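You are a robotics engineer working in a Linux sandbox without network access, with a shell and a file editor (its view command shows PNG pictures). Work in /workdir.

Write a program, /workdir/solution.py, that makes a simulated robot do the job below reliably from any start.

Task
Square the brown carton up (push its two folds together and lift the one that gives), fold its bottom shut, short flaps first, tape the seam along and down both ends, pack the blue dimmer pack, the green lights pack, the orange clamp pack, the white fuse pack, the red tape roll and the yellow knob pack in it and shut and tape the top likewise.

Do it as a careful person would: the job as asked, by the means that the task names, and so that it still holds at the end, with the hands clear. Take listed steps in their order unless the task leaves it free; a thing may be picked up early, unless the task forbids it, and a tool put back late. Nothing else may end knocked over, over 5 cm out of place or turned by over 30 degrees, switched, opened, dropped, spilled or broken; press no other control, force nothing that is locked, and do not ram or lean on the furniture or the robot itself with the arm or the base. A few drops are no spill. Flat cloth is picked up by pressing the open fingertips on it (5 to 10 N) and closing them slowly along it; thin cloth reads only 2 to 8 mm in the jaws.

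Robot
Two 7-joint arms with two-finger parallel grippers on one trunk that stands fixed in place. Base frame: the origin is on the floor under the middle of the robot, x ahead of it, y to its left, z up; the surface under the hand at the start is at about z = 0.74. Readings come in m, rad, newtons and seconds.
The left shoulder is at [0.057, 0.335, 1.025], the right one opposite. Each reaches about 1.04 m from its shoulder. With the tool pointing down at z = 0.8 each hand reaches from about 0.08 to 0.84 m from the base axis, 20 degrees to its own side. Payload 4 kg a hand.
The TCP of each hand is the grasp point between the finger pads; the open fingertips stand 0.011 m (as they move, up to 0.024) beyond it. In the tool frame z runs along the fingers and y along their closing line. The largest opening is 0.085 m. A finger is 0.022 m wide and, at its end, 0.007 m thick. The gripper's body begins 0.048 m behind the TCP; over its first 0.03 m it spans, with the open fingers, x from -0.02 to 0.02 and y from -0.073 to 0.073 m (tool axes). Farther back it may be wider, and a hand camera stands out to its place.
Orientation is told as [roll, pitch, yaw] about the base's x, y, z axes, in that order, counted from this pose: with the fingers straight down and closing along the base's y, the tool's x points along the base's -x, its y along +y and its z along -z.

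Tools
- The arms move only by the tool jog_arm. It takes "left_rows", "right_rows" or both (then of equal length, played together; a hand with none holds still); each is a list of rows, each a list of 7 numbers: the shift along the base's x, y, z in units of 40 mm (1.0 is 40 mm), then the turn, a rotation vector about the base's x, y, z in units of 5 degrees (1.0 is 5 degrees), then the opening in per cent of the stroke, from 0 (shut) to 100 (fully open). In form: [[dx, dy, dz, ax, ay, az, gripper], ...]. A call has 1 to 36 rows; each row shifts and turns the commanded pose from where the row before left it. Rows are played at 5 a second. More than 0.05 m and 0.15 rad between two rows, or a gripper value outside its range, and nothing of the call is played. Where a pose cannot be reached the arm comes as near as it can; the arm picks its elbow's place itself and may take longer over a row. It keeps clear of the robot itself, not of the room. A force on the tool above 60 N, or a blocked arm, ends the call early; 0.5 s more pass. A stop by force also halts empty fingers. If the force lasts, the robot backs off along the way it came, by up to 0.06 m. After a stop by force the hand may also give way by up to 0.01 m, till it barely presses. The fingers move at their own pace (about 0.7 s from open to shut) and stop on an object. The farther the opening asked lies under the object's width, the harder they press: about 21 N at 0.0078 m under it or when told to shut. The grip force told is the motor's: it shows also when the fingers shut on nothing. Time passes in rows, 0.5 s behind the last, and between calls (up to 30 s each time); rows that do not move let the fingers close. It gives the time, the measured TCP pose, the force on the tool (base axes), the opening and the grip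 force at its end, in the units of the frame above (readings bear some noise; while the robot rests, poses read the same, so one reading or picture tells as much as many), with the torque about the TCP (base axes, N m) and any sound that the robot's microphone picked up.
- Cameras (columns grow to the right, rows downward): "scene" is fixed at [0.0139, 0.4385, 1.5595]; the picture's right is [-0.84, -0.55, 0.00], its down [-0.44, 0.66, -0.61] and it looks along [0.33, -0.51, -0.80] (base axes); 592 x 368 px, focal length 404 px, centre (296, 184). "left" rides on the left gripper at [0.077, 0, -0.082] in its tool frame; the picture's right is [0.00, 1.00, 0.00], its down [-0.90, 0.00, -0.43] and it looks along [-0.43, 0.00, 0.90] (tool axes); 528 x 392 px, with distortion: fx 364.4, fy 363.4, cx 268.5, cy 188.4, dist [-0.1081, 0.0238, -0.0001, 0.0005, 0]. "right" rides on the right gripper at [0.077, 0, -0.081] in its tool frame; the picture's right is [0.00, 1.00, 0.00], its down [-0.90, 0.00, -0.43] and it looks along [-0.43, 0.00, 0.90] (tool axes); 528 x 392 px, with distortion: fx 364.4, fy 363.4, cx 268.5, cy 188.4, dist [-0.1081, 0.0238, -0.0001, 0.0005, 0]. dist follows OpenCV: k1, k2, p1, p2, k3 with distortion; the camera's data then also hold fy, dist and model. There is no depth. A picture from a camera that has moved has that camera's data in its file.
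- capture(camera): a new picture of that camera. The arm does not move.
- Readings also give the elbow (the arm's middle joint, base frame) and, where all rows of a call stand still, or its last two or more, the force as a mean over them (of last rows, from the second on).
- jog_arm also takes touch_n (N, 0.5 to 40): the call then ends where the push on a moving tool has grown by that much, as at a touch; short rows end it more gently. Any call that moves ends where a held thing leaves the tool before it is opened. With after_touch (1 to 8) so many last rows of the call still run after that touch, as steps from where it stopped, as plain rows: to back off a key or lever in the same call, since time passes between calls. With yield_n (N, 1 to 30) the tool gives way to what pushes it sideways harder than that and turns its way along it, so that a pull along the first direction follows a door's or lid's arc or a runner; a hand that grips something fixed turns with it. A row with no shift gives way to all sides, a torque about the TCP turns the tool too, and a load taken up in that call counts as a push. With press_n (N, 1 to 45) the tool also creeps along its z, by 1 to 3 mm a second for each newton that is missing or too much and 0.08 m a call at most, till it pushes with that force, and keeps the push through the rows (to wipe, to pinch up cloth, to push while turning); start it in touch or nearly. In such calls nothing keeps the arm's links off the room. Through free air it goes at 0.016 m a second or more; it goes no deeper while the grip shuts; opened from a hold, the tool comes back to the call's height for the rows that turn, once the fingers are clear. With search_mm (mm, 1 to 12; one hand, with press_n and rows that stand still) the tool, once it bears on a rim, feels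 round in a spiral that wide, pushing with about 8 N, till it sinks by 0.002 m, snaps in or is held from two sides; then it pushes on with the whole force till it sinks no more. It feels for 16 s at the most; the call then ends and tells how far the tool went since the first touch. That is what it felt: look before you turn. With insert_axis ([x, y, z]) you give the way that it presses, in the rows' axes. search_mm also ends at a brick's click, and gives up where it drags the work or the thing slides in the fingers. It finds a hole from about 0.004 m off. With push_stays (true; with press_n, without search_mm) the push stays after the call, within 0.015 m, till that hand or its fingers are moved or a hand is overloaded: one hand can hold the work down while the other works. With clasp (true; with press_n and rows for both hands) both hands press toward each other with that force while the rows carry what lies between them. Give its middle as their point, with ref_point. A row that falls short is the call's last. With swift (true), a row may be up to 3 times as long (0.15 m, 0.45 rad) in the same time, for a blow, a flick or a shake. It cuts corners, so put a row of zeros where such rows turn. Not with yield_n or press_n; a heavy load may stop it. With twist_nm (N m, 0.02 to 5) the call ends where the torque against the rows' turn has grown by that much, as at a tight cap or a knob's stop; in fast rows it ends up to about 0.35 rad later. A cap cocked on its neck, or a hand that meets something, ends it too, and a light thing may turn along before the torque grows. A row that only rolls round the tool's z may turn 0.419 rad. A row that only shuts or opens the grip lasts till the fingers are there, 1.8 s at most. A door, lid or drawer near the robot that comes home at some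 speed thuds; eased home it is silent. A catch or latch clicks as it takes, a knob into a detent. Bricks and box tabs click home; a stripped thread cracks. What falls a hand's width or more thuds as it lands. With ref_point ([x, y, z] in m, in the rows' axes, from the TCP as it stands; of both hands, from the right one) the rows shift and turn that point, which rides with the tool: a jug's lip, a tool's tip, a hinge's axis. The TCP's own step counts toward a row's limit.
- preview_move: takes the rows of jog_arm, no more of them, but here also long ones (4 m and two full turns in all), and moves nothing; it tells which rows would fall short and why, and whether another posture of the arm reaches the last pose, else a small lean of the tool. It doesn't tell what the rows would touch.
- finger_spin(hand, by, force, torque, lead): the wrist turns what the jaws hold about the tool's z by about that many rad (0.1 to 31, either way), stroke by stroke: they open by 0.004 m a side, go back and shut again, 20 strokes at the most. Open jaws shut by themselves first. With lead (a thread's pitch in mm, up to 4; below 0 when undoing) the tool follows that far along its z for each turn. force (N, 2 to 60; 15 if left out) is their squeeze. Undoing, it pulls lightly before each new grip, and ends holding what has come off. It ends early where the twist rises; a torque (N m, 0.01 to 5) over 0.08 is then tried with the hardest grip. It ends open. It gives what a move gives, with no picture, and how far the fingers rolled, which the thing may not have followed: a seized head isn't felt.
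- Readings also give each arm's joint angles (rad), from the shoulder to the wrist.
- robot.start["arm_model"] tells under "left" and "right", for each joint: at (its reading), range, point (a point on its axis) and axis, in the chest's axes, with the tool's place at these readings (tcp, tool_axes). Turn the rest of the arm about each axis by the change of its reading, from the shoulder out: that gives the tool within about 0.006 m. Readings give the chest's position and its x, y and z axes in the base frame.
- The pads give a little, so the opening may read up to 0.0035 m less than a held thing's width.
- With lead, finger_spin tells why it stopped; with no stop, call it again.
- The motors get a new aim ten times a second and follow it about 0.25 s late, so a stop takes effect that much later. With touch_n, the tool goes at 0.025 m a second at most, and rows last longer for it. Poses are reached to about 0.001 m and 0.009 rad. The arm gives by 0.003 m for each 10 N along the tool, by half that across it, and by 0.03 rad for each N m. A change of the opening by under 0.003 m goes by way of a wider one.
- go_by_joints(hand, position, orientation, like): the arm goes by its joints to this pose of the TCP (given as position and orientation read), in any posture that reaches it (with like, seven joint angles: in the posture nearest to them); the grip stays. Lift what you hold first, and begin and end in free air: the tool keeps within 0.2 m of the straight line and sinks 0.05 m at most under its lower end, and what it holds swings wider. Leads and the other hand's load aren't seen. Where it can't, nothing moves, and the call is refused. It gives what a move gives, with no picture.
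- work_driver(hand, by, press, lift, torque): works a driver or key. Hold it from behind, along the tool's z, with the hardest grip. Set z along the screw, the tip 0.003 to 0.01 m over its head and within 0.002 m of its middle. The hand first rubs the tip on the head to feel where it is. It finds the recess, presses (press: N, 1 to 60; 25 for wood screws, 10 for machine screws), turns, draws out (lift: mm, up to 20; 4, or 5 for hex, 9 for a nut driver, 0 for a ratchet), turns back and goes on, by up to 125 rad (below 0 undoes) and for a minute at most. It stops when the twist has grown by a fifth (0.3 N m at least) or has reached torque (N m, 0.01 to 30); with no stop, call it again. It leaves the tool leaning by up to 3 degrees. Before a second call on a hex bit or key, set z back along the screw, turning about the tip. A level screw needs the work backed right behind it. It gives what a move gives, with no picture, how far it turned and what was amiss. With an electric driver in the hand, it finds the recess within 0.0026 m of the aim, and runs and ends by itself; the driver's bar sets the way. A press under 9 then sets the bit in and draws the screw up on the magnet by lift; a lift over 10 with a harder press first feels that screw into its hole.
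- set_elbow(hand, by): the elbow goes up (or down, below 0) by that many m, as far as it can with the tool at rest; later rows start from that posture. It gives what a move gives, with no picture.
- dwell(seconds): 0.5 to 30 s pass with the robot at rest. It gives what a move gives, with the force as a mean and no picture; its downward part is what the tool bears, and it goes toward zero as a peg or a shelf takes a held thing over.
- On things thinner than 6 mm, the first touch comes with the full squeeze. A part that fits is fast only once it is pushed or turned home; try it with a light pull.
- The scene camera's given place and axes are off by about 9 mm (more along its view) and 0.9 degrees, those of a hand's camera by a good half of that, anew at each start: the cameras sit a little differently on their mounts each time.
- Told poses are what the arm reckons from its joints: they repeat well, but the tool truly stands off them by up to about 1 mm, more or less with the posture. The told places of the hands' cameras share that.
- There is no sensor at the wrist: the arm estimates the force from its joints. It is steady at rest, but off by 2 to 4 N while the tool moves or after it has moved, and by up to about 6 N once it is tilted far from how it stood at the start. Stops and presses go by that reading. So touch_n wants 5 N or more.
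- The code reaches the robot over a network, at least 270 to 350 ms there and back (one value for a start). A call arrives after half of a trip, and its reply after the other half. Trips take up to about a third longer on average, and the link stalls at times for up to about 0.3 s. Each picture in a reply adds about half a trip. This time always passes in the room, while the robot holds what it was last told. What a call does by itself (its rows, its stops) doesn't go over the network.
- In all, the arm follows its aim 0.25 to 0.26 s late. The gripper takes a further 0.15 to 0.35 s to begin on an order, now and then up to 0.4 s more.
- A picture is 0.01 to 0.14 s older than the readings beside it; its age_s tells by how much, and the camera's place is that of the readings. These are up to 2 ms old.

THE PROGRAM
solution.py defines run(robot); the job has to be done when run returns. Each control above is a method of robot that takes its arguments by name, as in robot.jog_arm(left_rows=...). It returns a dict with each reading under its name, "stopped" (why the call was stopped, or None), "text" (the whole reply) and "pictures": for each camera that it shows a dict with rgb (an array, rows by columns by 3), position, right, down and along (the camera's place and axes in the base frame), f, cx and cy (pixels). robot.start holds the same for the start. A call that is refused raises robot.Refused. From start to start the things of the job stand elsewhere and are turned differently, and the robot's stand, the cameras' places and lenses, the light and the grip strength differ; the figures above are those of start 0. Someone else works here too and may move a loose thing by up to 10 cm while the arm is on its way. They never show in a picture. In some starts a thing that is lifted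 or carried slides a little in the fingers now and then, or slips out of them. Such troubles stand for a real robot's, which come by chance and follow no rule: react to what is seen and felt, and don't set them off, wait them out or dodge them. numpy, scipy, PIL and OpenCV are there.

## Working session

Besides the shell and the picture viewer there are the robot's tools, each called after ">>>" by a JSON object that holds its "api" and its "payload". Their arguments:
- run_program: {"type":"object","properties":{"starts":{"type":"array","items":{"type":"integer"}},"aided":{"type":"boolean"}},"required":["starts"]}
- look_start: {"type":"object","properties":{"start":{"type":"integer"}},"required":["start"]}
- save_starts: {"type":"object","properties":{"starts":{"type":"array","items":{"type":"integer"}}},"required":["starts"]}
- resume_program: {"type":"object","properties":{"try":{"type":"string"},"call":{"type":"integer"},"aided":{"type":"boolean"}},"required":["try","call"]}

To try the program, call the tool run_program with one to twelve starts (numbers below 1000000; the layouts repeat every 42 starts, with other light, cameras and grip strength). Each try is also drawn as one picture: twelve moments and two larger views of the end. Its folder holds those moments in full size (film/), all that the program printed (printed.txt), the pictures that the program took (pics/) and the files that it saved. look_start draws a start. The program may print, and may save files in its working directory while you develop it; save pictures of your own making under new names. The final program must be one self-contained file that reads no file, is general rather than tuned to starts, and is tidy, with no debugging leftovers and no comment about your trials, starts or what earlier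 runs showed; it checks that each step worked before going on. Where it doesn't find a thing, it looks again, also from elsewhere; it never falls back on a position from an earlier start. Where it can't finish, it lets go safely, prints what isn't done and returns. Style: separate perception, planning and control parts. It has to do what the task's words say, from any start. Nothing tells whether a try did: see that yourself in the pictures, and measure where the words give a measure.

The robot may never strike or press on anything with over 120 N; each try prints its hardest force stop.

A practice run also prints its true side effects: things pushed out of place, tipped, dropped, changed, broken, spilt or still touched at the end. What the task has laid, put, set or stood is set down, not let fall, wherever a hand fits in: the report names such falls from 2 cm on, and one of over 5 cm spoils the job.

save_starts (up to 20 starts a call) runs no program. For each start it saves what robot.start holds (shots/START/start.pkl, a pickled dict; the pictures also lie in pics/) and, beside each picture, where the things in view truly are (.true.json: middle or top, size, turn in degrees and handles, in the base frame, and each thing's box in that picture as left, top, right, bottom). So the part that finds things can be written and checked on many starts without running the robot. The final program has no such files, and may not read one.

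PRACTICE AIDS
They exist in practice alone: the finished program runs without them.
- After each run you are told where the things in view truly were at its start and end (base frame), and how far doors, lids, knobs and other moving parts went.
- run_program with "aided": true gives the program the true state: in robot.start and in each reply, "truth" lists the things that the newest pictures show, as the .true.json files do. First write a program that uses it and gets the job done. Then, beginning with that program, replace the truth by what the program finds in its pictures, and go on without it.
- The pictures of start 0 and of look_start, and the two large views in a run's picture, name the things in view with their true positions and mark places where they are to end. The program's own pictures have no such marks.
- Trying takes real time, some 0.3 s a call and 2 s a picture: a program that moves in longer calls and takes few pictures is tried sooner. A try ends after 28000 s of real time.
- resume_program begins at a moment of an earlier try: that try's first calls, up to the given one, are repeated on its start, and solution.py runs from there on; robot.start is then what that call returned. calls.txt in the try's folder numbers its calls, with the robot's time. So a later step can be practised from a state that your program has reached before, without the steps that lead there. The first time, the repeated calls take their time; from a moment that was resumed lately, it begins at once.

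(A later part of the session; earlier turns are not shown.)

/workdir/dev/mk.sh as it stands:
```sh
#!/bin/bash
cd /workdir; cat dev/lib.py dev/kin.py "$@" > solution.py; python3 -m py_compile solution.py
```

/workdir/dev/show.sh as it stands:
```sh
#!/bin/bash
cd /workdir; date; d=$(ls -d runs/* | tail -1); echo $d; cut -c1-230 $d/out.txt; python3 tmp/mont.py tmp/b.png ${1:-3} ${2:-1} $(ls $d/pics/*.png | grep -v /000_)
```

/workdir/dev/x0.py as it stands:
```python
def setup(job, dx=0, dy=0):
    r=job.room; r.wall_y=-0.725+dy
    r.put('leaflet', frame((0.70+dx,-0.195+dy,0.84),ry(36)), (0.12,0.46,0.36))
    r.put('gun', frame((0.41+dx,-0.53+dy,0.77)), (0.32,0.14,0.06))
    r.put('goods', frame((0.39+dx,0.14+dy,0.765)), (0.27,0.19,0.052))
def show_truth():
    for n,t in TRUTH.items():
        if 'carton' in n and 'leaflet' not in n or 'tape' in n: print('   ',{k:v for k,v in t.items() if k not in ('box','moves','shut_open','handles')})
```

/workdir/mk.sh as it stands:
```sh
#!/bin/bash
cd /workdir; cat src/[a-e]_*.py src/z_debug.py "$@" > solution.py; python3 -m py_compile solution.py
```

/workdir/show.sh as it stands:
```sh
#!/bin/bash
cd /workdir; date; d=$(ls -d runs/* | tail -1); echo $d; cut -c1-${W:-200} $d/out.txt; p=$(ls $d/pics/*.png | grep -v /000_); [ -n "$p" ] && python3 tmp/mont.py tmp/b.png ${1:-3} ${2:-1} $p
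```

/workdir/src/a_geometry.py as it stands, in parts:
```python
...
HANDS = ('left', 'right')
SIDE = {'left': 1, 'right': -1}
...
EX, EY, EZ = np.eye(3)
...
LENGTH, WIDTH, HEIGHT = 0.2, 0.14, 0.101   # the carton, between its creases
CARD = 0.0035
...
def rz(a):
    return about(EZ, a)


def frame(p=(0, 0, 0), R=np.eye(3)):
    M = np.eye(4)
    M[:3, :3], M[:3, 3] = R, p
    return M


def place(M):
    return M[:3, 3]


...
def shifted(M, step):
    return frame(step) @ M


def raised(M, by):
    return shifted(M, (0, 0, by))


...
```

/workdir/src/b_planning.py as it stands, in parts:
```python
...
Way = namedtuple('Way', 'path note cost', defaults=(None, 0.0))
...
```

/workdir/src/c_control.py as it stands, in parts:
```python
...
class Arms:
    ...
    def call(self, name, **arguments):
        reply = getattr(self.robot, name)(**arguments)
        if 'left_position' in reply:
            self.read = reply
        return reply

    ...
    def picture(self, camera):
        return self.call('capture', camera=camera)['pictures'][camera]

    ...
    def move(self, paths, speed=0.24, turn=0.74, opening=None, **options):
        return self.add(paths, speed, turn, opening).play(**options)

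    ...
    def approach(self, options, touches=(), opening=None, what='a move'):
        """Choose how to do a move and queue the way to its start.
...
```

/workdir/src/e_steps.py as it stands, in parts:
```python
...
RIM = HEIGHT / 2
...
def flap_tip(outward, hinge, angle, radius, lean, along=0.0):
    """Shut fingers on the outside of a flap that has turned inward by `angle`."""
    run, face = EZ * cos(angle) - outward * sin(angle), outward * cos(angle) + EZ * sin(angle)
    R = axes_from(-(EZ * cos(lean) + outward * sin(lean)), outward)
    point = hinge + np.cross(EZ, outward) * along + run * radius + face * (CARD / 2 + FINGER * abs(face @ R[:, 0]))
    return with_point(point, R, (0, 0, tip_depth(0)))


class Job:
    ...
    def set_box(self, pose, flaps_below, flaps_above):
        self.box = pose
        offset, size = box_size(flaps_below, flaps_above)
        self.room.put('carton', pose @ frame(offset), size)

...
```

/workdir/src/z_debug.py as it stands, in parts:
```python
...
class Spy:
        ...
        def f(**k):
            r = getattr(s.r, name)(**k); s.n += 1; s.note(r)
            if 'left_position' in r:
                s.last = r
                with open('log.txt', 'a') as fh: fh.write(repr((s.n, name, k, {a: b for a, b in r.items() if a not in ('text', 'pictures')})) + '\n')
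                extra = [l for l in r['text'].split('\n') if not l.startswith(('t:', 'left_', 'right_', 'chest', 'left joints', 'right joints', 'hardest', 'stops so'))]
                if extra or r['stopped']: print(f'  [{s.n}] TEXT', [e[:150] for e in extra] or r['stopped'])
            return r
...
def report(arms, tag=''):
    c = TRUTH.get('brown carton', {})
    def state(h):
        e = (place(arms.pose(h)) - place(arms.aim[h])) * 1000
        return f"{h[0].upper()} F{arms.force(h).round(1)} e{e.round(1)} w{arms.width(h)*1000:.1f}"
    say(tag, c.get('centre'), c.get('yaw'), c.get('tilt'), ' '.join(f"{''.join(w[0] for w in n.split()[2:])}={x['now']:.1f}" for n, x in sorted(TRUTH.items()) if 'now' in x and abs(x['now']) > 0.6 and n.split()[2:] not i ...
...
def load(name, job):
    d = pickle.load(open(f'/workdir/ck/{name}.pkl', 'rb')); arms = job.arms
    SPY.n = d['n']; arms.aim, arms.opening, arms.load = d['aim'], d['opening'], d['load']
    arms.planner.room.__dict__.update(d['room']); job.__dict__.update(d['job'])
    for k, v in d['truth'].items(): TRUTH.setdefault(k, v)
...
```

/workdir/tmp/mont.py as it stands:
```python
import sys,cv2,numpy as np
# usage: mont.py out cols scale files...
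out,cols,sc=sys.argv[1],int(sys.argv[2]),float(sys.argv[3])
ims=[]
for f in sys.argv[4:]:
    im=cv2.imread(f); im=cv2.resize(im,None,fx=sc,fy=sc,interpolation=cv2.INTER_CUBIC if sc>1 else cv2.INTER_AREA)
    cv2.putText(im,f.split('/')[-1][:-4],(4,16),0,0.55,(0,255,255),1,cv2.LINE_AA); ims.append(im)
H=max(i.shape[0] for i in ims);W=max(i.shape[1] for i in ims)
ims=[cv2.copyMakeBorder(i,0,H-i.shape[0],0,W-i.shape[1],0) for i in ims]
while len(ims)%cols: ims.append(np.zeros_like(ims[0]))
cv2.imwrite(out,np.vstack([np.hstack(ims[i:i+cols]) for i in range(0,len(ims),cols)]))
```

View /workdir/tmp/b.png

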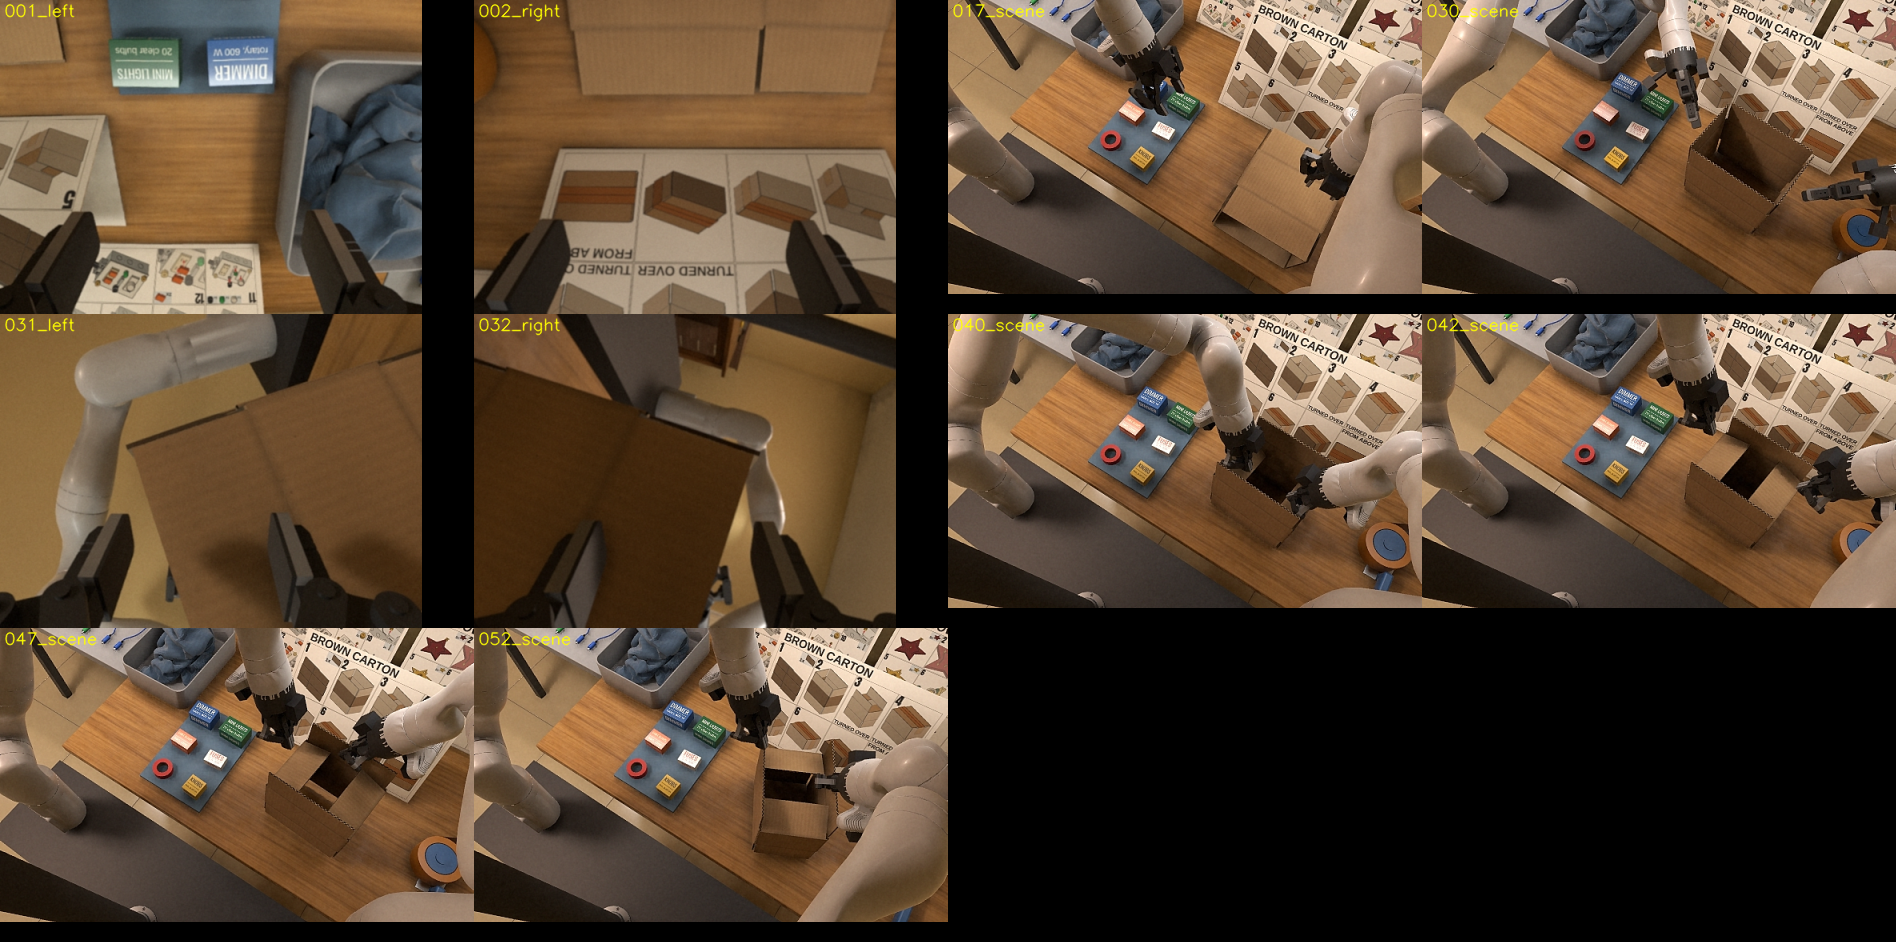

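```bash
cd /workdir && cat > dev/x3.py <<'E'
def main(robot):
    job=Job(robot); arms=job.arms; load('stood',job)
    job.set_box(frame((0.39,-0.21,place(job.box)[2]),rz(85)),1,1)
    half,height=LENGTH/2+CARD/2,RIM-CARD
    def tip(h,a,lean=15,r=0.05):
        o=EX*SIDE[h]; return job.box@flap_tip(o,o*half+EZ*height,a,r,lean)
    both=lambda f:{h:f(h) for h in HANDS}
    arms.approach(both(lambda h:[Way([raised(shifted(tip(h,0),job.box[:3,0]*SIDE[h]*0.025),0.02)]+[tip(h,a) for a in (0,45,90,135)])]),('carton',),both(lambda h:0))
    def go(a0,a1,lean=15):
        arms.move(both(lambda h:[tip(h,a,lean) for a in np.linspace(a0,a1,max(2,int(abs(a1-a0)/15)+1))]),speed=0.07); report(arms,f'at {a1}')
    go(0,90); go(90,0)
    go(0,90); arms.call('dwell',seconds=10); report(arms,'dwelt'); go(90,0)
    arms.call('dwell',seconds=10); report(arms,'waited')
    go(0,135); go(135,45); go(45,135); go(135,45)
    go(45,135); arms.call('dwell',seconds=10); report(arms,'dwelt'); go(135,45)
    go(45,150,10); go(150,60,10)
    go(60,165,5); arms.picture('scene'); go(165,60,5)
    arms.call('dwell',seconds=20); report(arms,'waited')
    arms.picture('scene')
E
./mk.sh dev/x0.py dev/x3.py; tail -25 runs/024_start19/calls.txt | cut -c1-100 | head -12
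```

```text
19 51.0 s jog_arm
20 57.4 s jog_arm
21 58.8 s jog_arm
22 60.5 s jog_arm
23 60.9 s capture
24 61.4 s capture
25 61.9 s capture
26 66.0 s jog_arm
27 67.7 s jog_arm
28 69.1 s jog_arm
29 70.4 s jog_arm
30 71.7 s jog_arm
```

>>> {"api": "resume_program", "payload": {"try": "024_start19", "call": 25, "aided": true}}

```text
start 19: the program ran to its end; ended at 160 s after 20 calls; force stops 0; side effects: none; picture: runs/025_start19/film.png
truly, at the start (base frame, m): brown carton middle [0.37, -0.125, 0.742], turned -90.0 degrees; blue dimmer pack middle [0.49, 0.192, 0.771], turned -88.0 degrees; brown carton inside top [0.325, -0.125, 0.813], turned -90.0 degrees; green lights pack middle [0.49, 0.086, 0.771], turned -92.0 degrees; orange clamp pack middle [0.39, 0.192, 0.766], turned -93.0 degrees; white fuse pack middle [0.39, 0.086, 0.762], turned -86.0 degrees; red tape roll middle [0.292, 0.192, 0.76], turned -90.0 degrees; yellow knob pack middle [0.292, 0.086, 0.765], turned -94.0 degrees; carton leaflet middle [0.66, -0.195, 0.873], turned -90.0 degrees; brown carton back top flap middle [0.456, -0.265, 0.751], turned to 0.0 degrees (shut 90.0, open 0.0); brown carton back wall middle [0.37, -0.265, 0.751], turned to 178.0 degrees (shut 90.0, open 0.0); brown carton front top flap middle [0.456, -0.125, 0.742], turned to 0.0 degrees (shut 90.0, open 0.0); brown carton left top flap middle [0.452, -0.095, 0.748], turned to 0.0 degrees (shut 90.0, open 0.0); brown carton left wall middle [0.37, -0.095, 0.748], turned to 2.0 degrees (shut 90.0, open 0.0); goods board middle [0.39, 0.14, 0.745], turned -90.0 degrees; brown carton back bottom flap middle [0.284, -0.265, 0.751], turned to 0.0 degrees (shut 90.0, open 0.0)
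truly, at the end (base frame, m): brown carton middle [0.32, -0.199, 0.861], turned -96.0 degrees; blue dimmer pack middle [0.49, 0.192, 0.771], turned -88.0 degrees; brown carton inside top [0.391, -0.206, 0.906], turned -96.0 degrees; green lights pack middle [0.49, 0.086, 0.771], turned -92.0 degrees; orange clamp pack middle [0.39, 0.192, 0.766], turned -93.0 degrees; white fuse pack middle [0.39, 0.086, 0.762], turned -86.0 degrees; red tape roll middle [0.292, 0.192, 0.76], turned -90.0 degrees; yellow knob pack middle [0.292, 0.086, 0.765], turned -94.0 degrees; brown carton left bottom flap middle [0.396, -0.144, 0.907], turned to 92.8 degrees (shut 90.0, open 0.0); brown carton right bottom flap middle [0.386, -0.276, 0.907], turned to 92.6 degrees (shut 90.0, open 0.0); brown carton front bottom flap middle [0.32, -0.199, 0.948], turned to -0.6 degrees (shut 90.0, open 0.0); brown carton back bottom flap middle [0.463, -0.22, 0.948], turned to -0.8 degrees (shut 90.0, open 0.0); brown carton left wall middle [0.401, -0.108, 0.861], turned to 87.2 degrees (shut 90.0, open 0.0); brown carton right wall middle [0.381, -0.311, 0.861], turned to 87.2 degrees (shut 90.0, open 0.0); brown carton back wall middle [0.462, -0.22, 0.861], turned to 92.8 degrees (shut 90.0, open 0.0); brown carton left top flap middle [0.401, -0.108, 0.779], turned to -0.0 degrees (shut 90.0, open 0.0)
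truly, parts that move: brown carton back top flap turns from 90 (shut) to 0 (open) degrees: 0 at the start, 0 to 0.7 on the way, 0.6 at the end; brown carton back wall turns from 90 (shut) to 0 (open) degrees: 178 at the start, 45 to 178 on the way, 92.8 at the end; brown carton front top flap turns from 90 (shut) to 0 (open) degrees: 0 at the start, 0 to 0.1 on the way, 0.1 at the end; brown carton left top flap turns from 90 (shut) to 0 (open) degrees: 0 at the start, 0 to 0 on the way, -0 at the end; brown carton left wall turns from 90 (shut) to 0 (open) degrees: 2 at the start, 2 to 135 on the way, 87.2 at the end; brown carton back bottom flap turns from 90 (shut) to 0 (open) degrees: 0 at the start, -0.8 to 0 on the way, -0.8 at the end; brown carton left bottom flap turns from 90 (shut) to 0 (open) degrees: 0 at the start, 0 to 165.3 on the way, 92.8 at the end; brown carton front bottom flap turns from 90 (shut) to 0 (open) degrees: 0 at the start, -0.7 to 0.2 on the way, -0.6 at the end
```

```bash
cd /workdir && W=260 ./show.sh 4 0.8
```

```text
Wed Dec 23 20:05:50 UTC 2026
runs/025_start19
[25 62s]   plan 0.1s cost 1.9 [('l', '0.2', 0, 1, None), ('r', '1.7', 0, 1, None)]
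[26 68s] at 90 [0.32, -0.2, 0.861] -95.0 90 lbf=87.2 lw=87.2 rbf=88.6 L F[-0.1  0.3  5.5] e[0.2 1.4 2. ] w0.0 R F[-2.9 -1.5  3. ] e[ 0.1 -0.6  1.3] w0.0
[27 71s] at 0 [0.32, -0.2, 0.861] -95.0 90 lbf=43.9 lw=87.1 rbf=44.6 L F[ 2.1  0.6 -1.5] e[-0.5  0.2 -0.7] w0.0 R F[-1.2  0.6 -0.3] e[-0.4 -0.5  0.6] w0.0
[28 74s] at 90 [0.32, -0.2, 0.861] -95.0 90 bbf=-0.8 fbf=-0.7 lbf=87.4 lw=87.2 rbf=88.4 L F[1.2 0.4 3.8] e[0.  0.9 2.1] w0.0 R F[-0.6  1.4  4.1] e[-0.4 -0.5  1.3] w0.0
[29 85s] dwelt [0.32, -0.2, 0.861] -95.0 90 bbf=-0.8 lbf=88.1 lw=87.3 rbf=88.4 L F[ 1.1 -0.2  3.1] e[0.2 1.  1.6] w0.0 R F[-1.8  1.4  4. ] e[-0.5 -0.4  1.3] w0.0
[30 88s] at 0 [0.32, -0.2, 0.861] -95.0 90 bbf=-0.8 lbf=51.6 lw=87.2 rbf=51.7 L F[ 1.2 -0.1 -0.3] e[-0.4  0.5 -0.5] w0.0 R F[-1.7 -0.5 -0.2] e[-0.3 -0.  -0.2] w0.0
[31 99s] waited [0.32, -0.2, 0.861] -95.0 90 bbf=-0.8 lbf=51.6 lw=87.2 rbf=51.7 L F[ 1.2 -1.1 -1.6] e[-0.6  0.4 -0.1] w0.0 R F[-2.3 -0.4 -1.5] e[-0.2  0.3 -0.1] w0.0
[32 103s] at 135 [0.319, -0.2, 0.861] -95.0 90 bbf=-0.8 lbf=132.2 lw=87.2 rbf=133.8 L F[ 0.  -2.8  2.1] e[-0.6 -1.1  2. ] w0.0 R F[1.5 2.2 1.4] e[-0.5  1.2  0.7] w0.0
[33 106s] at 45 [0.319, -0.2, 0.861] -95.0 90 bbf=-0.8 lbf=68.8 lw=87.2 rbf=69.7 L F[ 0.6 -0.4  0.2] e[ 0.3  0.7 -0.1] w0.0 R F[-2.2  1.  -1. ] e[ 0.1 -0.3  0.3] w0.0
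[34 108s] at 135 [0.32, -0.2, 0.861] -95.0 90 bbf=-0.8 lbf=133.3 lw=87.3 rbf=134.8 L F[ 1.8 -1.9  1.5] e[-0.6 -0.6  1.2] w0.0 R F[-0.2  2.1  1.1] e[-0.2  0.5  0.6] w0.0
[35 111s] at 45 [0.319, -0.2, 0.861] -95.0 90 bbf=-0.8 lbf=72.9 lw=87.3 rbf=73.6 L F[ 1.1 -1.4 -1.1] e[0.2 0.8 0.2] w0.0 R F[-2.1  1.3 -1.9] e[-0.6 -0.6  0.4] w0.0
[36 114s] at 135 [0.319, -0.2, 0.861] -95.0 90 bbf=-0.8 lbf=133.5 lw=87.3 rbf=134.3 L F[ 1.4 -2.3  1.8] e[-0.8 -0.2  1.5] w0.0 R F[-0.8  2.7  0.6] e[-1.   0.6  1.2] w0.0
[37 124s] dwelt [0.319, -0.2, 0.861] -95.0 90 bbf=-0.8 lbf=134.7 lw=87.5 rbf=134.3 L F[ 0.1 -1.9  2.9] e[-0.3  0.1  0.7] w0.0 R F[-0.3  2.4  0.2] e[-1.1  0.5  1.2] w0.0
[38 127s] at 45 [0.319, -0.2, 0.861] -95.0 90 bbf=-0.8 lbf=81.1 lw=87.5 rbf=80.8 L F[ 3.4 -0.9 -0.1] e[0.1 0.8 0.1] w0.0 R F[-2.5  1.1 -2. ] e[-0.6 -0.6  0.5] w0.0
[39 130s] at 150 [0.319, -0.2, 0.861] -95.0 90 bbf=-0.8 lbf=149.9 lw=87.5 rbf=149.8 L F[ 1.6 -5.8  1.2] e[-0.   0.2  0. ] w0.0 R F[-3.   2.5  0.9] e[-0.8  0.6  0.6] w0.0
[40 133s] at 60 [0.319, -0.2, 0.861] -95.0 90 bbf=-0.8 lbf=85.3 lw=87.3 rbf=85.0 L F[ 1.8 -0.5 -0.4] e[-0.4  1.1  0.1] w0.0 R F[-0.5  0.5 -0.7] e[-0.3 -0.4  0.6] w0.0
[41 135s] at 165 [0.319, -0.2, 0.861] -95.0 90 bbf=-0.8 lbf=165.3 lw=87.2 rbf=165.1 L F[ 1.4 -5.1 -0.1] e[-0.4  0.5 -0.1] w0.0 R F[-1.5  3.5 -0.8] e[-0.6  0.   0.1] w0.0
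[43 139s] at 60 [0.32, -0.199, 0.861] -96.0 90 bbf=-0.8 lbf=165.3 lw=87.2 rbf=92.6 L F[ 4.2 -1.6 -0.7] e[ 0.   0.6 -0.7] w0.0 R F[ 0.  -0.1 -0.6] e[-0.4 -0.2 -0.2] w0.0
[44 160s] waited [0.32, -0.199, 0.861] -96.0 90 bbf=-0.8 lbf=165.3 lw=87.2 rbf=92.6 L F[ 2.7 -0.2  0.2] e[-0.5  1.2 -0.6] w0.0 R F[-0.1  1.2 -0.3] e[-0.5 -0.1 -0.1] w0.0
```

```bash
cd /workdir && cat dev/e4.py dev/gun.py; ls runs; ls tmp; cat shots/19/pics/*right*.true.json | head -c 1500
```

```text
def main(robot):
    b=Bot2(robot)
    RL=lambda a: rx(-a)@rz(-90)@R0
    lo=(0.011,0,0.011)
    GP=T([-0.198,0.0335,0.0],ry(-12)@rz(180)@R0)
    GT=T([-0.205,0.0335,-0.004],ry(-36)@rz(180)@R0)
    G0=T([0.5515,-0.5755,0.769])
    psi=20; C=V(0.38,-0.25,0.7525)
    def W(x,z,phi): return T(C+rz(psi)@V(x,0,z+0.012),rz(psi)@ry(phi)@rx(90))@GT
    pick=G0@GP
    path=[up(pick,0.12),pick,up(pick,0.22),W(0.05,0.15,70),W(0.05,0,60),W(-0.06,0,60),W(-0.06,0.06,60),W(-0.06,0.06,130)]
    b.ready('right',path)
    b.ready('left',[at([0.38,-0.1,0.9],RL(20),lo),at([0.38,-0.1,0.75],RL(20),lo)])
    b.move(right=pick,gr=55,v=0.1); b.cap('right'); b.grip(right=0,say='grip')
    for z in (0.04,0.08,0.1,0.12,0.14,0.17,0.22):
        b.move(right=up(pick,z),v=0.1)
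        GT=gun_in_hand(b,GP); print(z,b.last['right_width'],b.last['right_grasp_force'],b.truth['blue tape gun']['foot_top_z'])
        if b.last['right_width']<0.01: return
    b.move(right=[W(0.05,0.15,70)],say='work')
    b.move(left=at([0.38,-0.1,0.746],RL(20),lo),v=0.1,say='hold')
    b.move(right=W(0.05,0.015,60),v=0.1)
    b.cap('scene');b.cap('right')
    seen=set(b.truth)
    def rep(t):
        G=b.pose('right')@inv(GT); g=b.truth['blue tape gun']
        print(f'[{b.n}]',t,'roller',(rz(-psi)@(G[:3,3]-C)*1000).round(1),'F',(rz(-psi)@b.F('right')).round(1),'M',(rz(-psi)@b.M('right')).round(2),'w',b.last['right_width'],b.last['right_grasp_force'],'gun',(inv(G)@[*g['centre'],1])[:3].round(3),'FL',b.F('left'))
        for n in set(b.truth)-seen: print('   ',b.truth[n])
    GT=gun_in_hand(b,GT)
    rep('above')
    for z in (0.005,0,-0.003,-0.006):
        b.move(right=W(0.05,z,60),v=0.02);rep(f'z{z}')
    for x in (0.04,0.02,0,-0.03):
        b.move(right=W(x,-0.006,60),v=0.03);rep(f'x{x}')
    b.cap('scene');rep('')
    for x,z in ((-0.035,0.005),(-0.05,0.02),(-0.07,0.035)):
        b.move(right=W(x,z,60),v=0.03);rep(f'lift{z}')
    b.cap('scene')
    for phi in (90,110,130):
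        b.move(right=W(-0.07,0.035+(phi-60)*0.0003,phi),v=0.06);rep(f'phi{phi}')
        b.cap('scene')
    for z in (0.08,0.11):
        b.move(right=W(-0.07,z,130),v=0.03);rep(f'up{z}')
    b.cap('scene');rep('')
up=lambda M,z: T([0,0,z])@M
def gun_on_table(b):
    g=b.truth['blue tape gun']; return T(g['centre'],rz(g['yaw']))@T([0.1415,-0.0505,0])
def gun_in_hand(b,GT):
    """tool pose in the gun frame, from the truth"""
    G=b.pose('right')@inv(GT); g=b.truth['blue tape gun']
    c=(inv(G)@[*g['centre'],1])[:3]; h=(inv(G)@[*g['handles'][0],1])[:3]
    a=np.degrees(np.arctan2(h[2]-c[2],c[0]-h[0])); m=(c+h)/2
    D=T([m[0],0,m[2]],ry(a))@T([0.1885,0,0])
    out=inv(D)@GT
    print('   in hand: turned %.1f'%a,'tcp',out[:3,3].round(4),'tau %.1f'%np.degrees(np.arcsin(out[0,2])),'y',c[1].round(4),h[1].round(4))
    return out
002_start1
005_start19
006_start19
007_start19
008_start19
009_start19
010_start19
011_start19
012_start19
013_start19
014_start19
015_start19
016_start0
016_start19
017_start0
017_start19
018_start0
019_start19
020_start19
021_start19
022_start19
023_start19
024_start19
025_start19
a.png
b.png
c.png
k.py
m.py
mont.py
s1.py
s2.py
s3.py
s3a.txt
s3b.txt
tab.py
tab2.py
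tab3.py
w
{"time_s": 0.0, "things": [{"name": "brown carton", "centre": [0.37, -0.125, 0.742], "size": [0.2, 0.101, 0.004], "yaw": -90.0, "tilt": 0, "foot_top_z": [0.74, 0.743]}, {"name": "blue dimmer pack", "centre": [0.49, 0.192, 0.771], "size": [0.072, 0.05, 0.04], "yaw": -88.0, "tilt": 0, "foot_top_z": [0.751, 0.791]}, {"name": "brown carton inside", "top": [0.325, -0.125, 0.813], "size": [0.188, 0.128], "yaw": -90.0}, {"name": "green lights pack", "centre": [0.49, 0.086, 0.771], "size": [0.076, 0.052, 0.04], "yaw": -92.0, "tilt": 0, "foot_top_z": [0.751, 0.791]}, {"name": "orange clamp pack", "centre": [0.39, 0.192, 0.766], "size": [0.06, 0.042, 0.03], "yaw": -93.0, "tilt": 0, "foot_top_z": [0.751, 0.781]}, {"name": "white fuse pack", "centre": [0.39, 0.086, 0.762], "size": [0.054, 0.036, 0.022], "yaw": -86.0, "tilt": 0, "foot_top_z": [0.751, 0.773]}, {"name": "red tape roll", "centre": [0.292, 0.192, 0.76], "size": [0.054, 0.054, 0.019], "yaw": -90.0, "tilt": 0, "foot_top_z": [0.751, 0.77]}, {"name": "yellow knob pack", "centre": [0.292, 0.086, 0.765], "size": [0.046, 0.046, 0.028], "yaw": -94.0, "tilt": 0, "foot_top_z": [0.751, 0.779]}, {"name": "carton leaflet", "centre": [0.66, -0.195, 0.873], "size": [0.42, 0.193, 0.265], "yaw": -90.0, "tilt": 0, "foot_top_z": [0.74, 1.005], "box": [81, 187, 553, 400]}, {"name": "brown carton back top flap", "centre": [0.456, -0.265, 0.751], "handles": [[0.484, -0.265, 0.751]], "moves": "turns", "axis": [0.0, 1.0, 0.0], "pivot": [0.421, -0.26
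```

```bash
cd /workdir && for r in 015_start19 016_start19 017_start0 018_start0 019_start19 020_start19; do echo $r $(ls runs/$r/pics | grep png | tr '\n' ' '); done; cat tmp/mont.py; cut -c1-170 runs/018_start0/out.txt | tail -40
```

```text
015_start19 000_left.png 000_right.png 000_scene.png 016_left.png 018_scene.png 019_right.png 026_left.png 032_left.png 033_scene.png 038_left.png 039_scene.png 041_left.png 044_left.png 046_left.png 050_left.png 051_scene.png
016_start19 000_left.png 000_right.png 000_scene.png 005_right.png
017_start0 000_left.png 000_right.png 000_scene.png 003_right.png 007_right.png 009_right.png 022_right.png 030_right.png 033_right.png 036_right.png 049_right.png
018_start0 000_left.png 000_right.png 000_scene.png 003_right.png
019_start19 000_left.png 000_right.png 000_scene.png 011_right.png
020_start19 000_left.png 000_right.png 000_scene.png 011_right.png 026_scene.png 027_right.png 038_scene.png 043_scene.png 045_scene.png 047_scene.png 049_scene.png 052_scene.png
import sys,cv2,numpy as np
# usage: mont.py out cols scale files...
out,cols,sc=sys.argv[1],int(sys.argv[2]),float(sys.argv[3])
ims=[]
for f in sys.argv[4:]:
    im=cv2.imread(f); im=cv2.resize(im,None,fx=sc,fy=sc,interpolation=cv2.INTER_CUBIC if sc>1 else cv2.INTER_AREA)
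    cv2.putText(im,f.split('/')[-1][:-4],(4,16),0,0.55,(0,255,255),1,cv2.LINE_AA); ims.append(im)
H=max(i.shape[0] for i in ims);W=max(i.shape[1] for i in ims)
ims=[cv2.copyMakeBorder(i,0,H-i.shape[0],0,W-i.shape[1],0) for i in ims]
while len(ims)%cols: ims.append(np.zeros_like(ims[0]))
cv2.imwrite(out,np.vstack([np.hstack(ims[i:i+cols]) for i in range(0,len(ims),cols)]))
0 -0.186 0.009
[4] grip F [-0.8  0.6  2.9] M [ 0.02  0.23 -0.12] w 0.0221 20.9 gun [-0.141  0.051  0.   ] [-0.235  0.034  0.   ] droop -0.1
[5] lift F [ 0.4  0.1 -4.1] M [-0.05  0.07 -0.06] w 0.0221 21.3 gun [-0.141  0.051 -0.026] [-0.22   0.034  0.024] droop 30.5
[6] fast F [ 0.1  1.  -0.8] M [-0.22 -0.1   0.08] w 0.0221 20.7 gun [-0.141  0.051 -0.027] [-0.219  0.034  0.024] droop 31.2
[7] down F [-0.4  0.8  1.5] M [-0.18 -0.04  0.07] w 0.0221 20.5 gun [-0.14   0.051 -0.   ] [-0.233  0.034  0.   ] droop 0.1
0 -0.199 0.002
[11] grip F [-0.1  0.2 -0.1] M [-0.05  0.06 -0.01] w 0.0221 21.0 gun [-0.141  0.051  0.   ] [-0.235  0.033  0.001] droop 0.0
[12] lift F [-0.2 -0.3 -3.5] M [ 0.05  0.16 -0.05] w 0.0221 21.2 gun [-0.14   0.051 -0.029] [-0.22   0.034  0.02 ] droop 29.8
[13] fast F [-0.6  1.9 -3.6] M [-0.44 -0.05  0.15] w 0.0221 21.1 gun [-0.14   0.051 -0.03 ] [-0.219  0.034  0.02 ] droop 30.1
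[14] down F [-1.8  1.8  0.3] M [-0.15 -0.13  0.26] w 0.0221 20.9 gun [-0.14   0.051  0.   ] [-0.234  0.034  0.002] droop 0.9
0 -0.21 0.002
[18] grip F [ 0.4  1.1 -0.8] M [-0.15  0.24  0.03] w 0.0221 20.2 gun [-0.141  0.05   0.001] [-0.235  0.034  0.   ] droop -0.2
[19] lift F [ 0.3  0.8 -3. ] M [-0.17  0.16  0.08] w 0.0221 21.3 gun [-0.141  0.051 -0.032] [-0.223  0.034  0.014] droop 28.0
[20] fast F [-0.3  0.  -0.9] M [-0.17  0.06  0.02] w 0.0221 21.4 gun [-0.141  0.05  -0.033] [-0.223  0.033  0.013] droop 28.0
[21] down F [-0.4 -0.4 -0.4] M [0.23 0.   0.03] w 0.0221 21.4 gun [-0.141  0.051  0.001] [-0.234  0.034  0.001] droop 0.1
-15 -0.199 0.002
[25] grip F [ 0.1  0.6 -1.1] M [ 0.03  0.42 -0.09] w 0.0221 20.6 gun [-0.139  0.051  0.001] [-0.233  0.034  0.001] droop 0.1
[26] lift F [-0.5  0.  -2.2] M [ 0.04  0.01 -0.06] w 0.0221 20.6 gun [-0.14   0.052 -0.033] [-0.222  0.034  0.014] droop 28.1
[27] fast F [-0.2  0.5 -1.7] M [-0.16 -0.06 -0.01] w 0.0221 20.1 gun [-0.139  0.05  -0.033] [-0.221  0.033  0.013] droop 28.1
[28] down F [0.5 2.2 1.1] M [-0.26  0.07  0.27] w 0.0221 21.2 gun [-0.139  0.052  0.001] [-0.232  0.033  0.001] droop -0.2
12 -0.205 0.002
[32] grip F [ 1.1 -1.  -0.3] M [-0.07  0.39  0.13] w 0.0221 20.9 gun [-0.141  0.051  0.001] [-0.234  0.033  0.001] droop -0.2
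[33] lift F [ 0.2  0.6 -5.6] M [-0.19  0.45  0.04] w 0.0221 20.3 gun [-0.138  0.051 -0.021] [-0.224  0.033  0.016] droop 22.7
[34] fast F [-0.3  0.3 -4.8] M [-0.22  0.42  0.09] w 0.0221 20.4 gun [-0.138  0.051 -0.02 ] [-0.224  0.034  0.016] droop 22.5
[35] down F [-0.6  0.6 -0.2] M [-0.27 -0.17  0.1 ] w 0.0221 20.7 gun [-0.14   0.051  0.001] [-0.233  0.034  0.004] droop 1.5
0 -0.235 0.002
[39] grip F [ 0.3  0.9 -0.1] M [-0.05  0.23  0.1 ] w 0.0221 21.1 gun [-0.141  0.051  0.001] [-0.235  0.034  0.001] droop 0.2
[40] lift F [-0.2 -0.2 -3.4] M [-0.08  0.15  0.1 ] w 0.0221 20.7 gun [-0.143  0.051 -0.039] [-0.227  0.033  0.002] droop 24.6
[41] fast F [ 0.6 -0.4 -2.7] M [-0.01  0.28  0.13] w 0.0221 20.7 gun [-0.143  0.051 -0.039] [-0.227  0.034  0.002] droop 25.2
[42] down F [-1.8 -0.6 -0.4] M [ 0.01 -0.31  0.12] w 0.0221 20.1 gun [-0.141  0.051  0.001] [-0.234  0.033  0.002] droop 0.2
0 -0.199 -0.004
[46] grip F [-0.8 -0.2  3.1] M [-0.19  0.11  0.06] w 0.0216 21.1 gun [-0.141  0.051  0.001] [-0.235  0.034  0.001] droop 0.2
[47] lift F [ 0.6  0.6 -5.4] M [-0.18  0.37  0.05] w 0.0216 20.5 gun [-0.139  0.051 -0.026] [-0.222  0.033  0.019] droop 27.6
[48] fast F [ 0.8  0.  -4.1] M [0.   0.52 0.06] w 0.0216 20.4 gun [-0.14   0.051 -0.026] [-0.221  0.034  0.019] droop 27.5
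[49] down F [-0.2  0.8 -0.9] M [-0.26 -0.1   0.02] w 0.0216 21.4 gun [-0.14   0.051  0.   ] [-0.234  0.033  0.002] droop 1.2
```

```bash
cd /workdir && python3 tmp/mont.py tmp/b.png 3 1.1 runs/020_start19/pics/{011_right,026_scene,027_right,038_scene,043_scene,049_scene}.png; cut -c1-200 runs/020_start19/out.txt | tail -32
```

```text
   in hand: turned -0.0 tcp [-0.1978  0.0335  0.0003] tau 12.0 y 0.0502 0.0336
0.1 0.0221 33.0 [0.839, 0.898]
   in hand: turned 0.6 tcp [-0.1978  0.0335  0.0006] tau 12.6 y 0.0509 0.0341
0.12 0.0221 33.0 [0.859, 0.918]
   in hand: turned -0.0 tcp [-0.1981  0.0335  0.0006] tau 12.0 y 0.0505 0.0337
0.14 0.0221 32.5 [0.879, 0.937]
   in hand: turned 0.1 tcp [-0.1981  0.0335  0.0005] tau 12.1 y 0.0511 0.0333
0.17 0.0221 33.0 [0.909, 0.968]
   in hand: turned 0.1 tcp [-0.1981  0.0335  0.0008] tau 12.1 y 0.0506 0.0338
0.22 0.0221 32.4 [0.96, 1.018]
[17] work right p [ 0.3948 -0.2458  1.1125] err [1.6 0.3 0.4] [-0.1 -0.2  0.1] F [-0.2 -0.7 -4.9] M [-0.08  0.25  0.2 ] w 0.0221 33.2 el [ 0.21 -0.57  1.33]
[18] hold left p [ 0.3794 -0.1071  0.7633] err [-0.6 -0.5  3.2] [-0.1  0.1  0.2] F [-2.6  0.1  7.4] M [0.09 0.06 0.08] w 0.0857 0.8 el [0.26 0.11 1.32]
   in hand: turned 0.4 tcp [-0.1978  0.0335  0.0006] tau 12.5 y 0.0504 0.0332
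[21] above roller [50.7  2.5 27.8] F [-1.6 -0.6 -4.1] M [-0.1   0.31  0.06] w 0.0221 33.1 gun [-0.141  0.05  -0.   ] FL [-1.9 -0.6  7. ]
[22] z0.005 roller [51.1  1.5 17.8] F [-1.9 -2.2 -3.7] M [-0.18  0.3   0.02] w 0.0221 32.9 gun [-0.141  0.051 -0.   ] FL [-1.6 -1.   7. ]
[23] z0 roller [50.6  1.8 13. ] F [ 0.7 -1.  -3.6] M [-0.16  0.29  0.39] w 0.0221 32.3 gun [-0.141  0.051  0.   ] FL [-1.9 -0.9  7.4]
[24] z-0.003 roller [51.4  2.2 11.5] F [-0.2 -2.7  1. ] M [ 0.07 -0.02  0.27] w 0.0221 32.6 gun [-0.142  0.051  0.001] FL [-1.8 -1.1  7.3]
[25] z-0.006 roller [53.3  2.5 11.1] F [-2.2 -2.1  6.3] M [-0.16 -0.23 -0.05] w 0.0221 32.6 gun [-0.142  0.05   0.001] FL [-1.7 -0.7  6.8]
[26] x0.04 roller [45.7  2.3 10.8] F [-0.9  0.4  4.6] M [-0.15 -0.62  0.04] w 0.0221 33.1 gun [-0.142  0.051  0.   ] FL [-1.6 -0.6  6.5]
[27] x0.02 roller [24.8  1.7 10.7] F [0.6 0.7 3.6] M [-0.02 -0.52  0.12] w 0.0221 32.9 gun [-0.142  0.051  0.   ] FL [-1.6 -0.3  6.6]
[28] x0 roller [ 5.2  1.6 10.6] F [-1.7  0.6  3.4] M [ 0.01 -0.67 -0.16] w 0.0221 32.9 gun [-0.142  0.051  0.001] FL [-1.6  0.3  7.4]
[29] x-0.03 roller [-24.    1.7  10.6] F [0.2 1.  3.8] M [ 0.17 -0.62 -0.04] w 0.0221 32.8 gun [-0.142  0.052  0.   ] FL [-1.5 -0.8  7.6]
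[30]  roller [-24.    1.7  10.6] F [0.2 1.  3.8] M [ 0.17 -0.62 -0.04] w 0.0221 32.8 gun [-0.142  0.052  0.   ] FL [-1.5 -0.8  7.6]
[31] lift0.005 roller [-35.6   0.8  17.4] F [-2.1  0.7 -3.5] M [-0.17  0.36 -0.06] w 0.0221 33.1 gun [-0.142  0.051  0.   ] FL [-1.6 -0.6  7.6]
[32] lift0.02 roller [-50.1   0.7  33.2] F [ 0.3  0.8 -3.9] M [-0.27  0.34  0.24] w 0.0221 32.5 gun [-0.142  0.051  0.   ] FL [-1.  -0.6  7.2]
[33] lift0.035 roller [-70.5   1.   47.9] F [-0.4 -0.5 -5.4] M [0.12 0.33 0.27] w 0.0221 32.4 gun [-0.141  0.051  0.   ] FL [-0.9 -1.1  7.1]
[35] phi90 roller [-68.7   0.6  56.7] F [-0.8 -0.4 -3.4] M [-0.34  0.06  0.25] w 0.0221 33.0 gun [-0.136  0.05  -0.   ] FL [ 0.2 -1.9  7.8]
[37] phi110 roller [-69.5   0.2  62.8] F [-2.8  1.6 -6.5] M [ 0.16 -0.02 -0.19] w 0.0221 33.0 gun [-0.136  0.05  -0.001] FL [-0.5 -0.4  7.1]
[39] phi130 roller [-70.   -0.2  68.9] F [-2.2 -0.1 -4.3] M [-0.19 -0.   -0.16] w 0.0221 32.6 gun [-0.136  0.051 -0.001] FL [-0.5 -0.3  7.8]
[41] up0.08 roller [-69.   -0.2  93. ] F [-1.6  0.2 -5.4] M [-0.04 -0.01 -0.05] w 0.0221 33.3 gun [-0.136  0.05  -0.   ] FL [0.  0.  8.7]
[42] up0.11 roller [-69.7  -0.9 123.3] F [ 0.2 -0.3 -4.1] M [-0.17  0.02  0.2 ] w 0.0221 32.6 gun [-0.136  0.051 -0.001] FL [0.  0.2 8.7]
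[43]  roller [-69.7  -0.9 123.3] F [ 0.2 -0.3 -4.1] M [-0.17  0.02  0.2 ] w 0.0221 32.6 gun [-0.136  0.051 -0.001] FL [0.  0.2 8.7]
```

View /workdir/tmp/b.png

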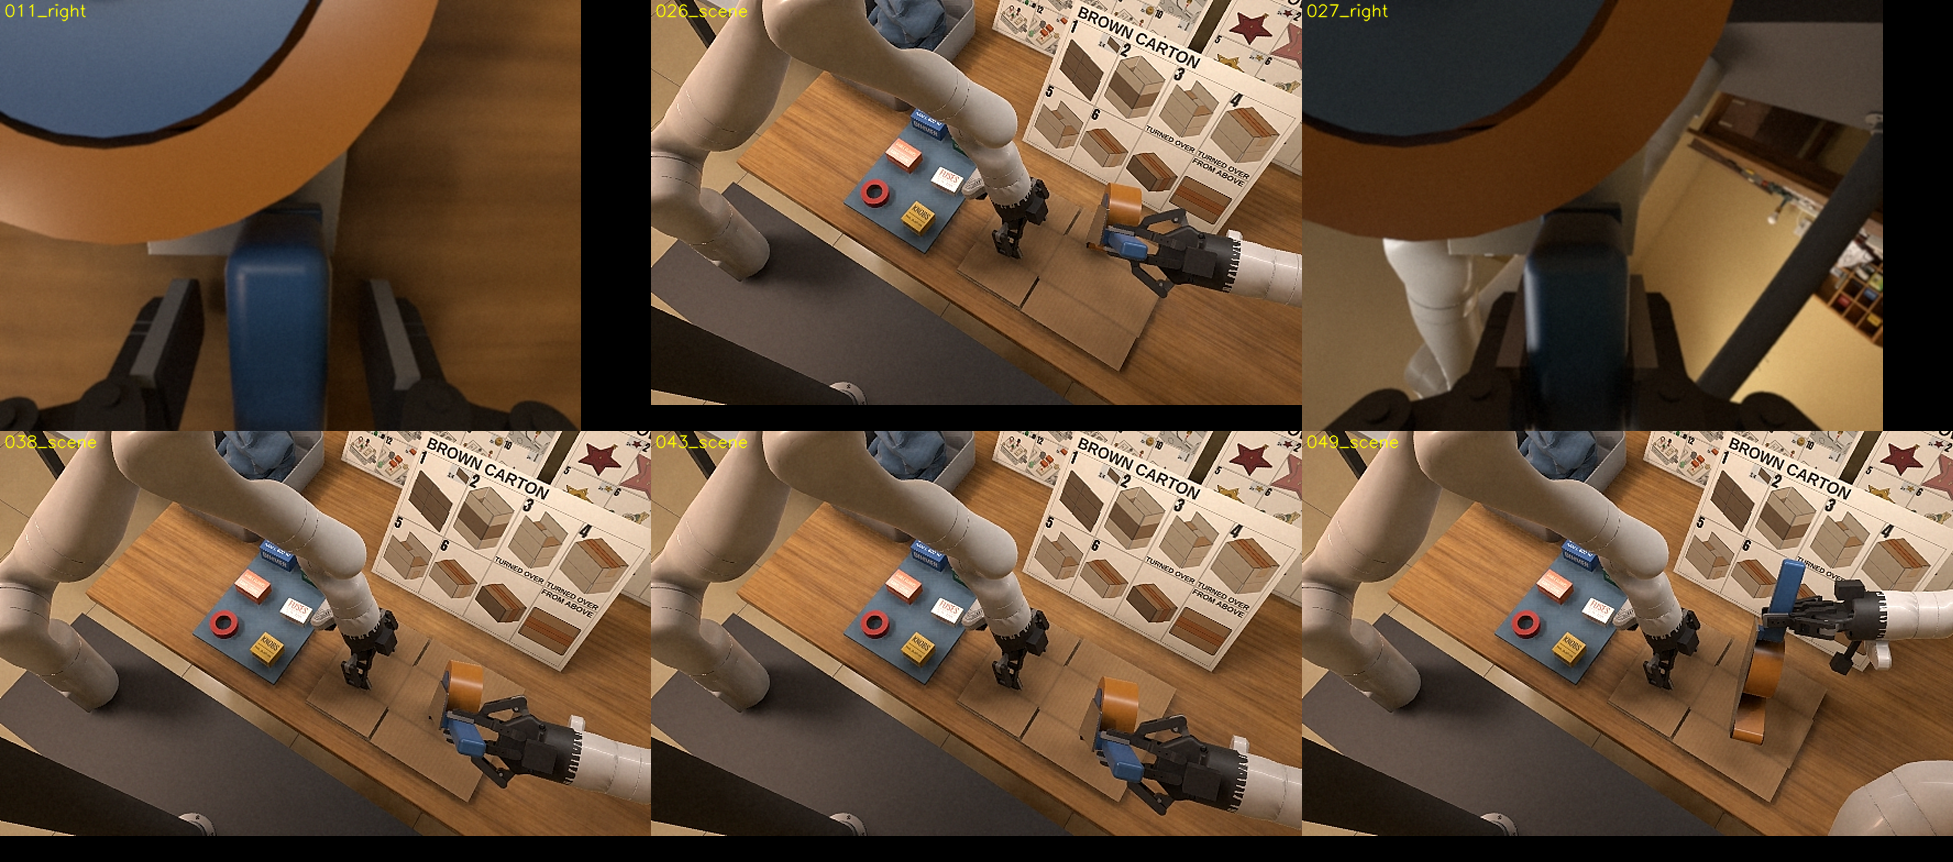

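```bash
cd /workdir && python3 tmp/mont.py tmp/b.png 4 0.9 runs/015_start19/pics/{016_left,019_right,026_left,032_left,038_left,041_left,044_left,046_left,050_left,051_scene,039_scene,033_scene}.png
```

```text
(no output)
```

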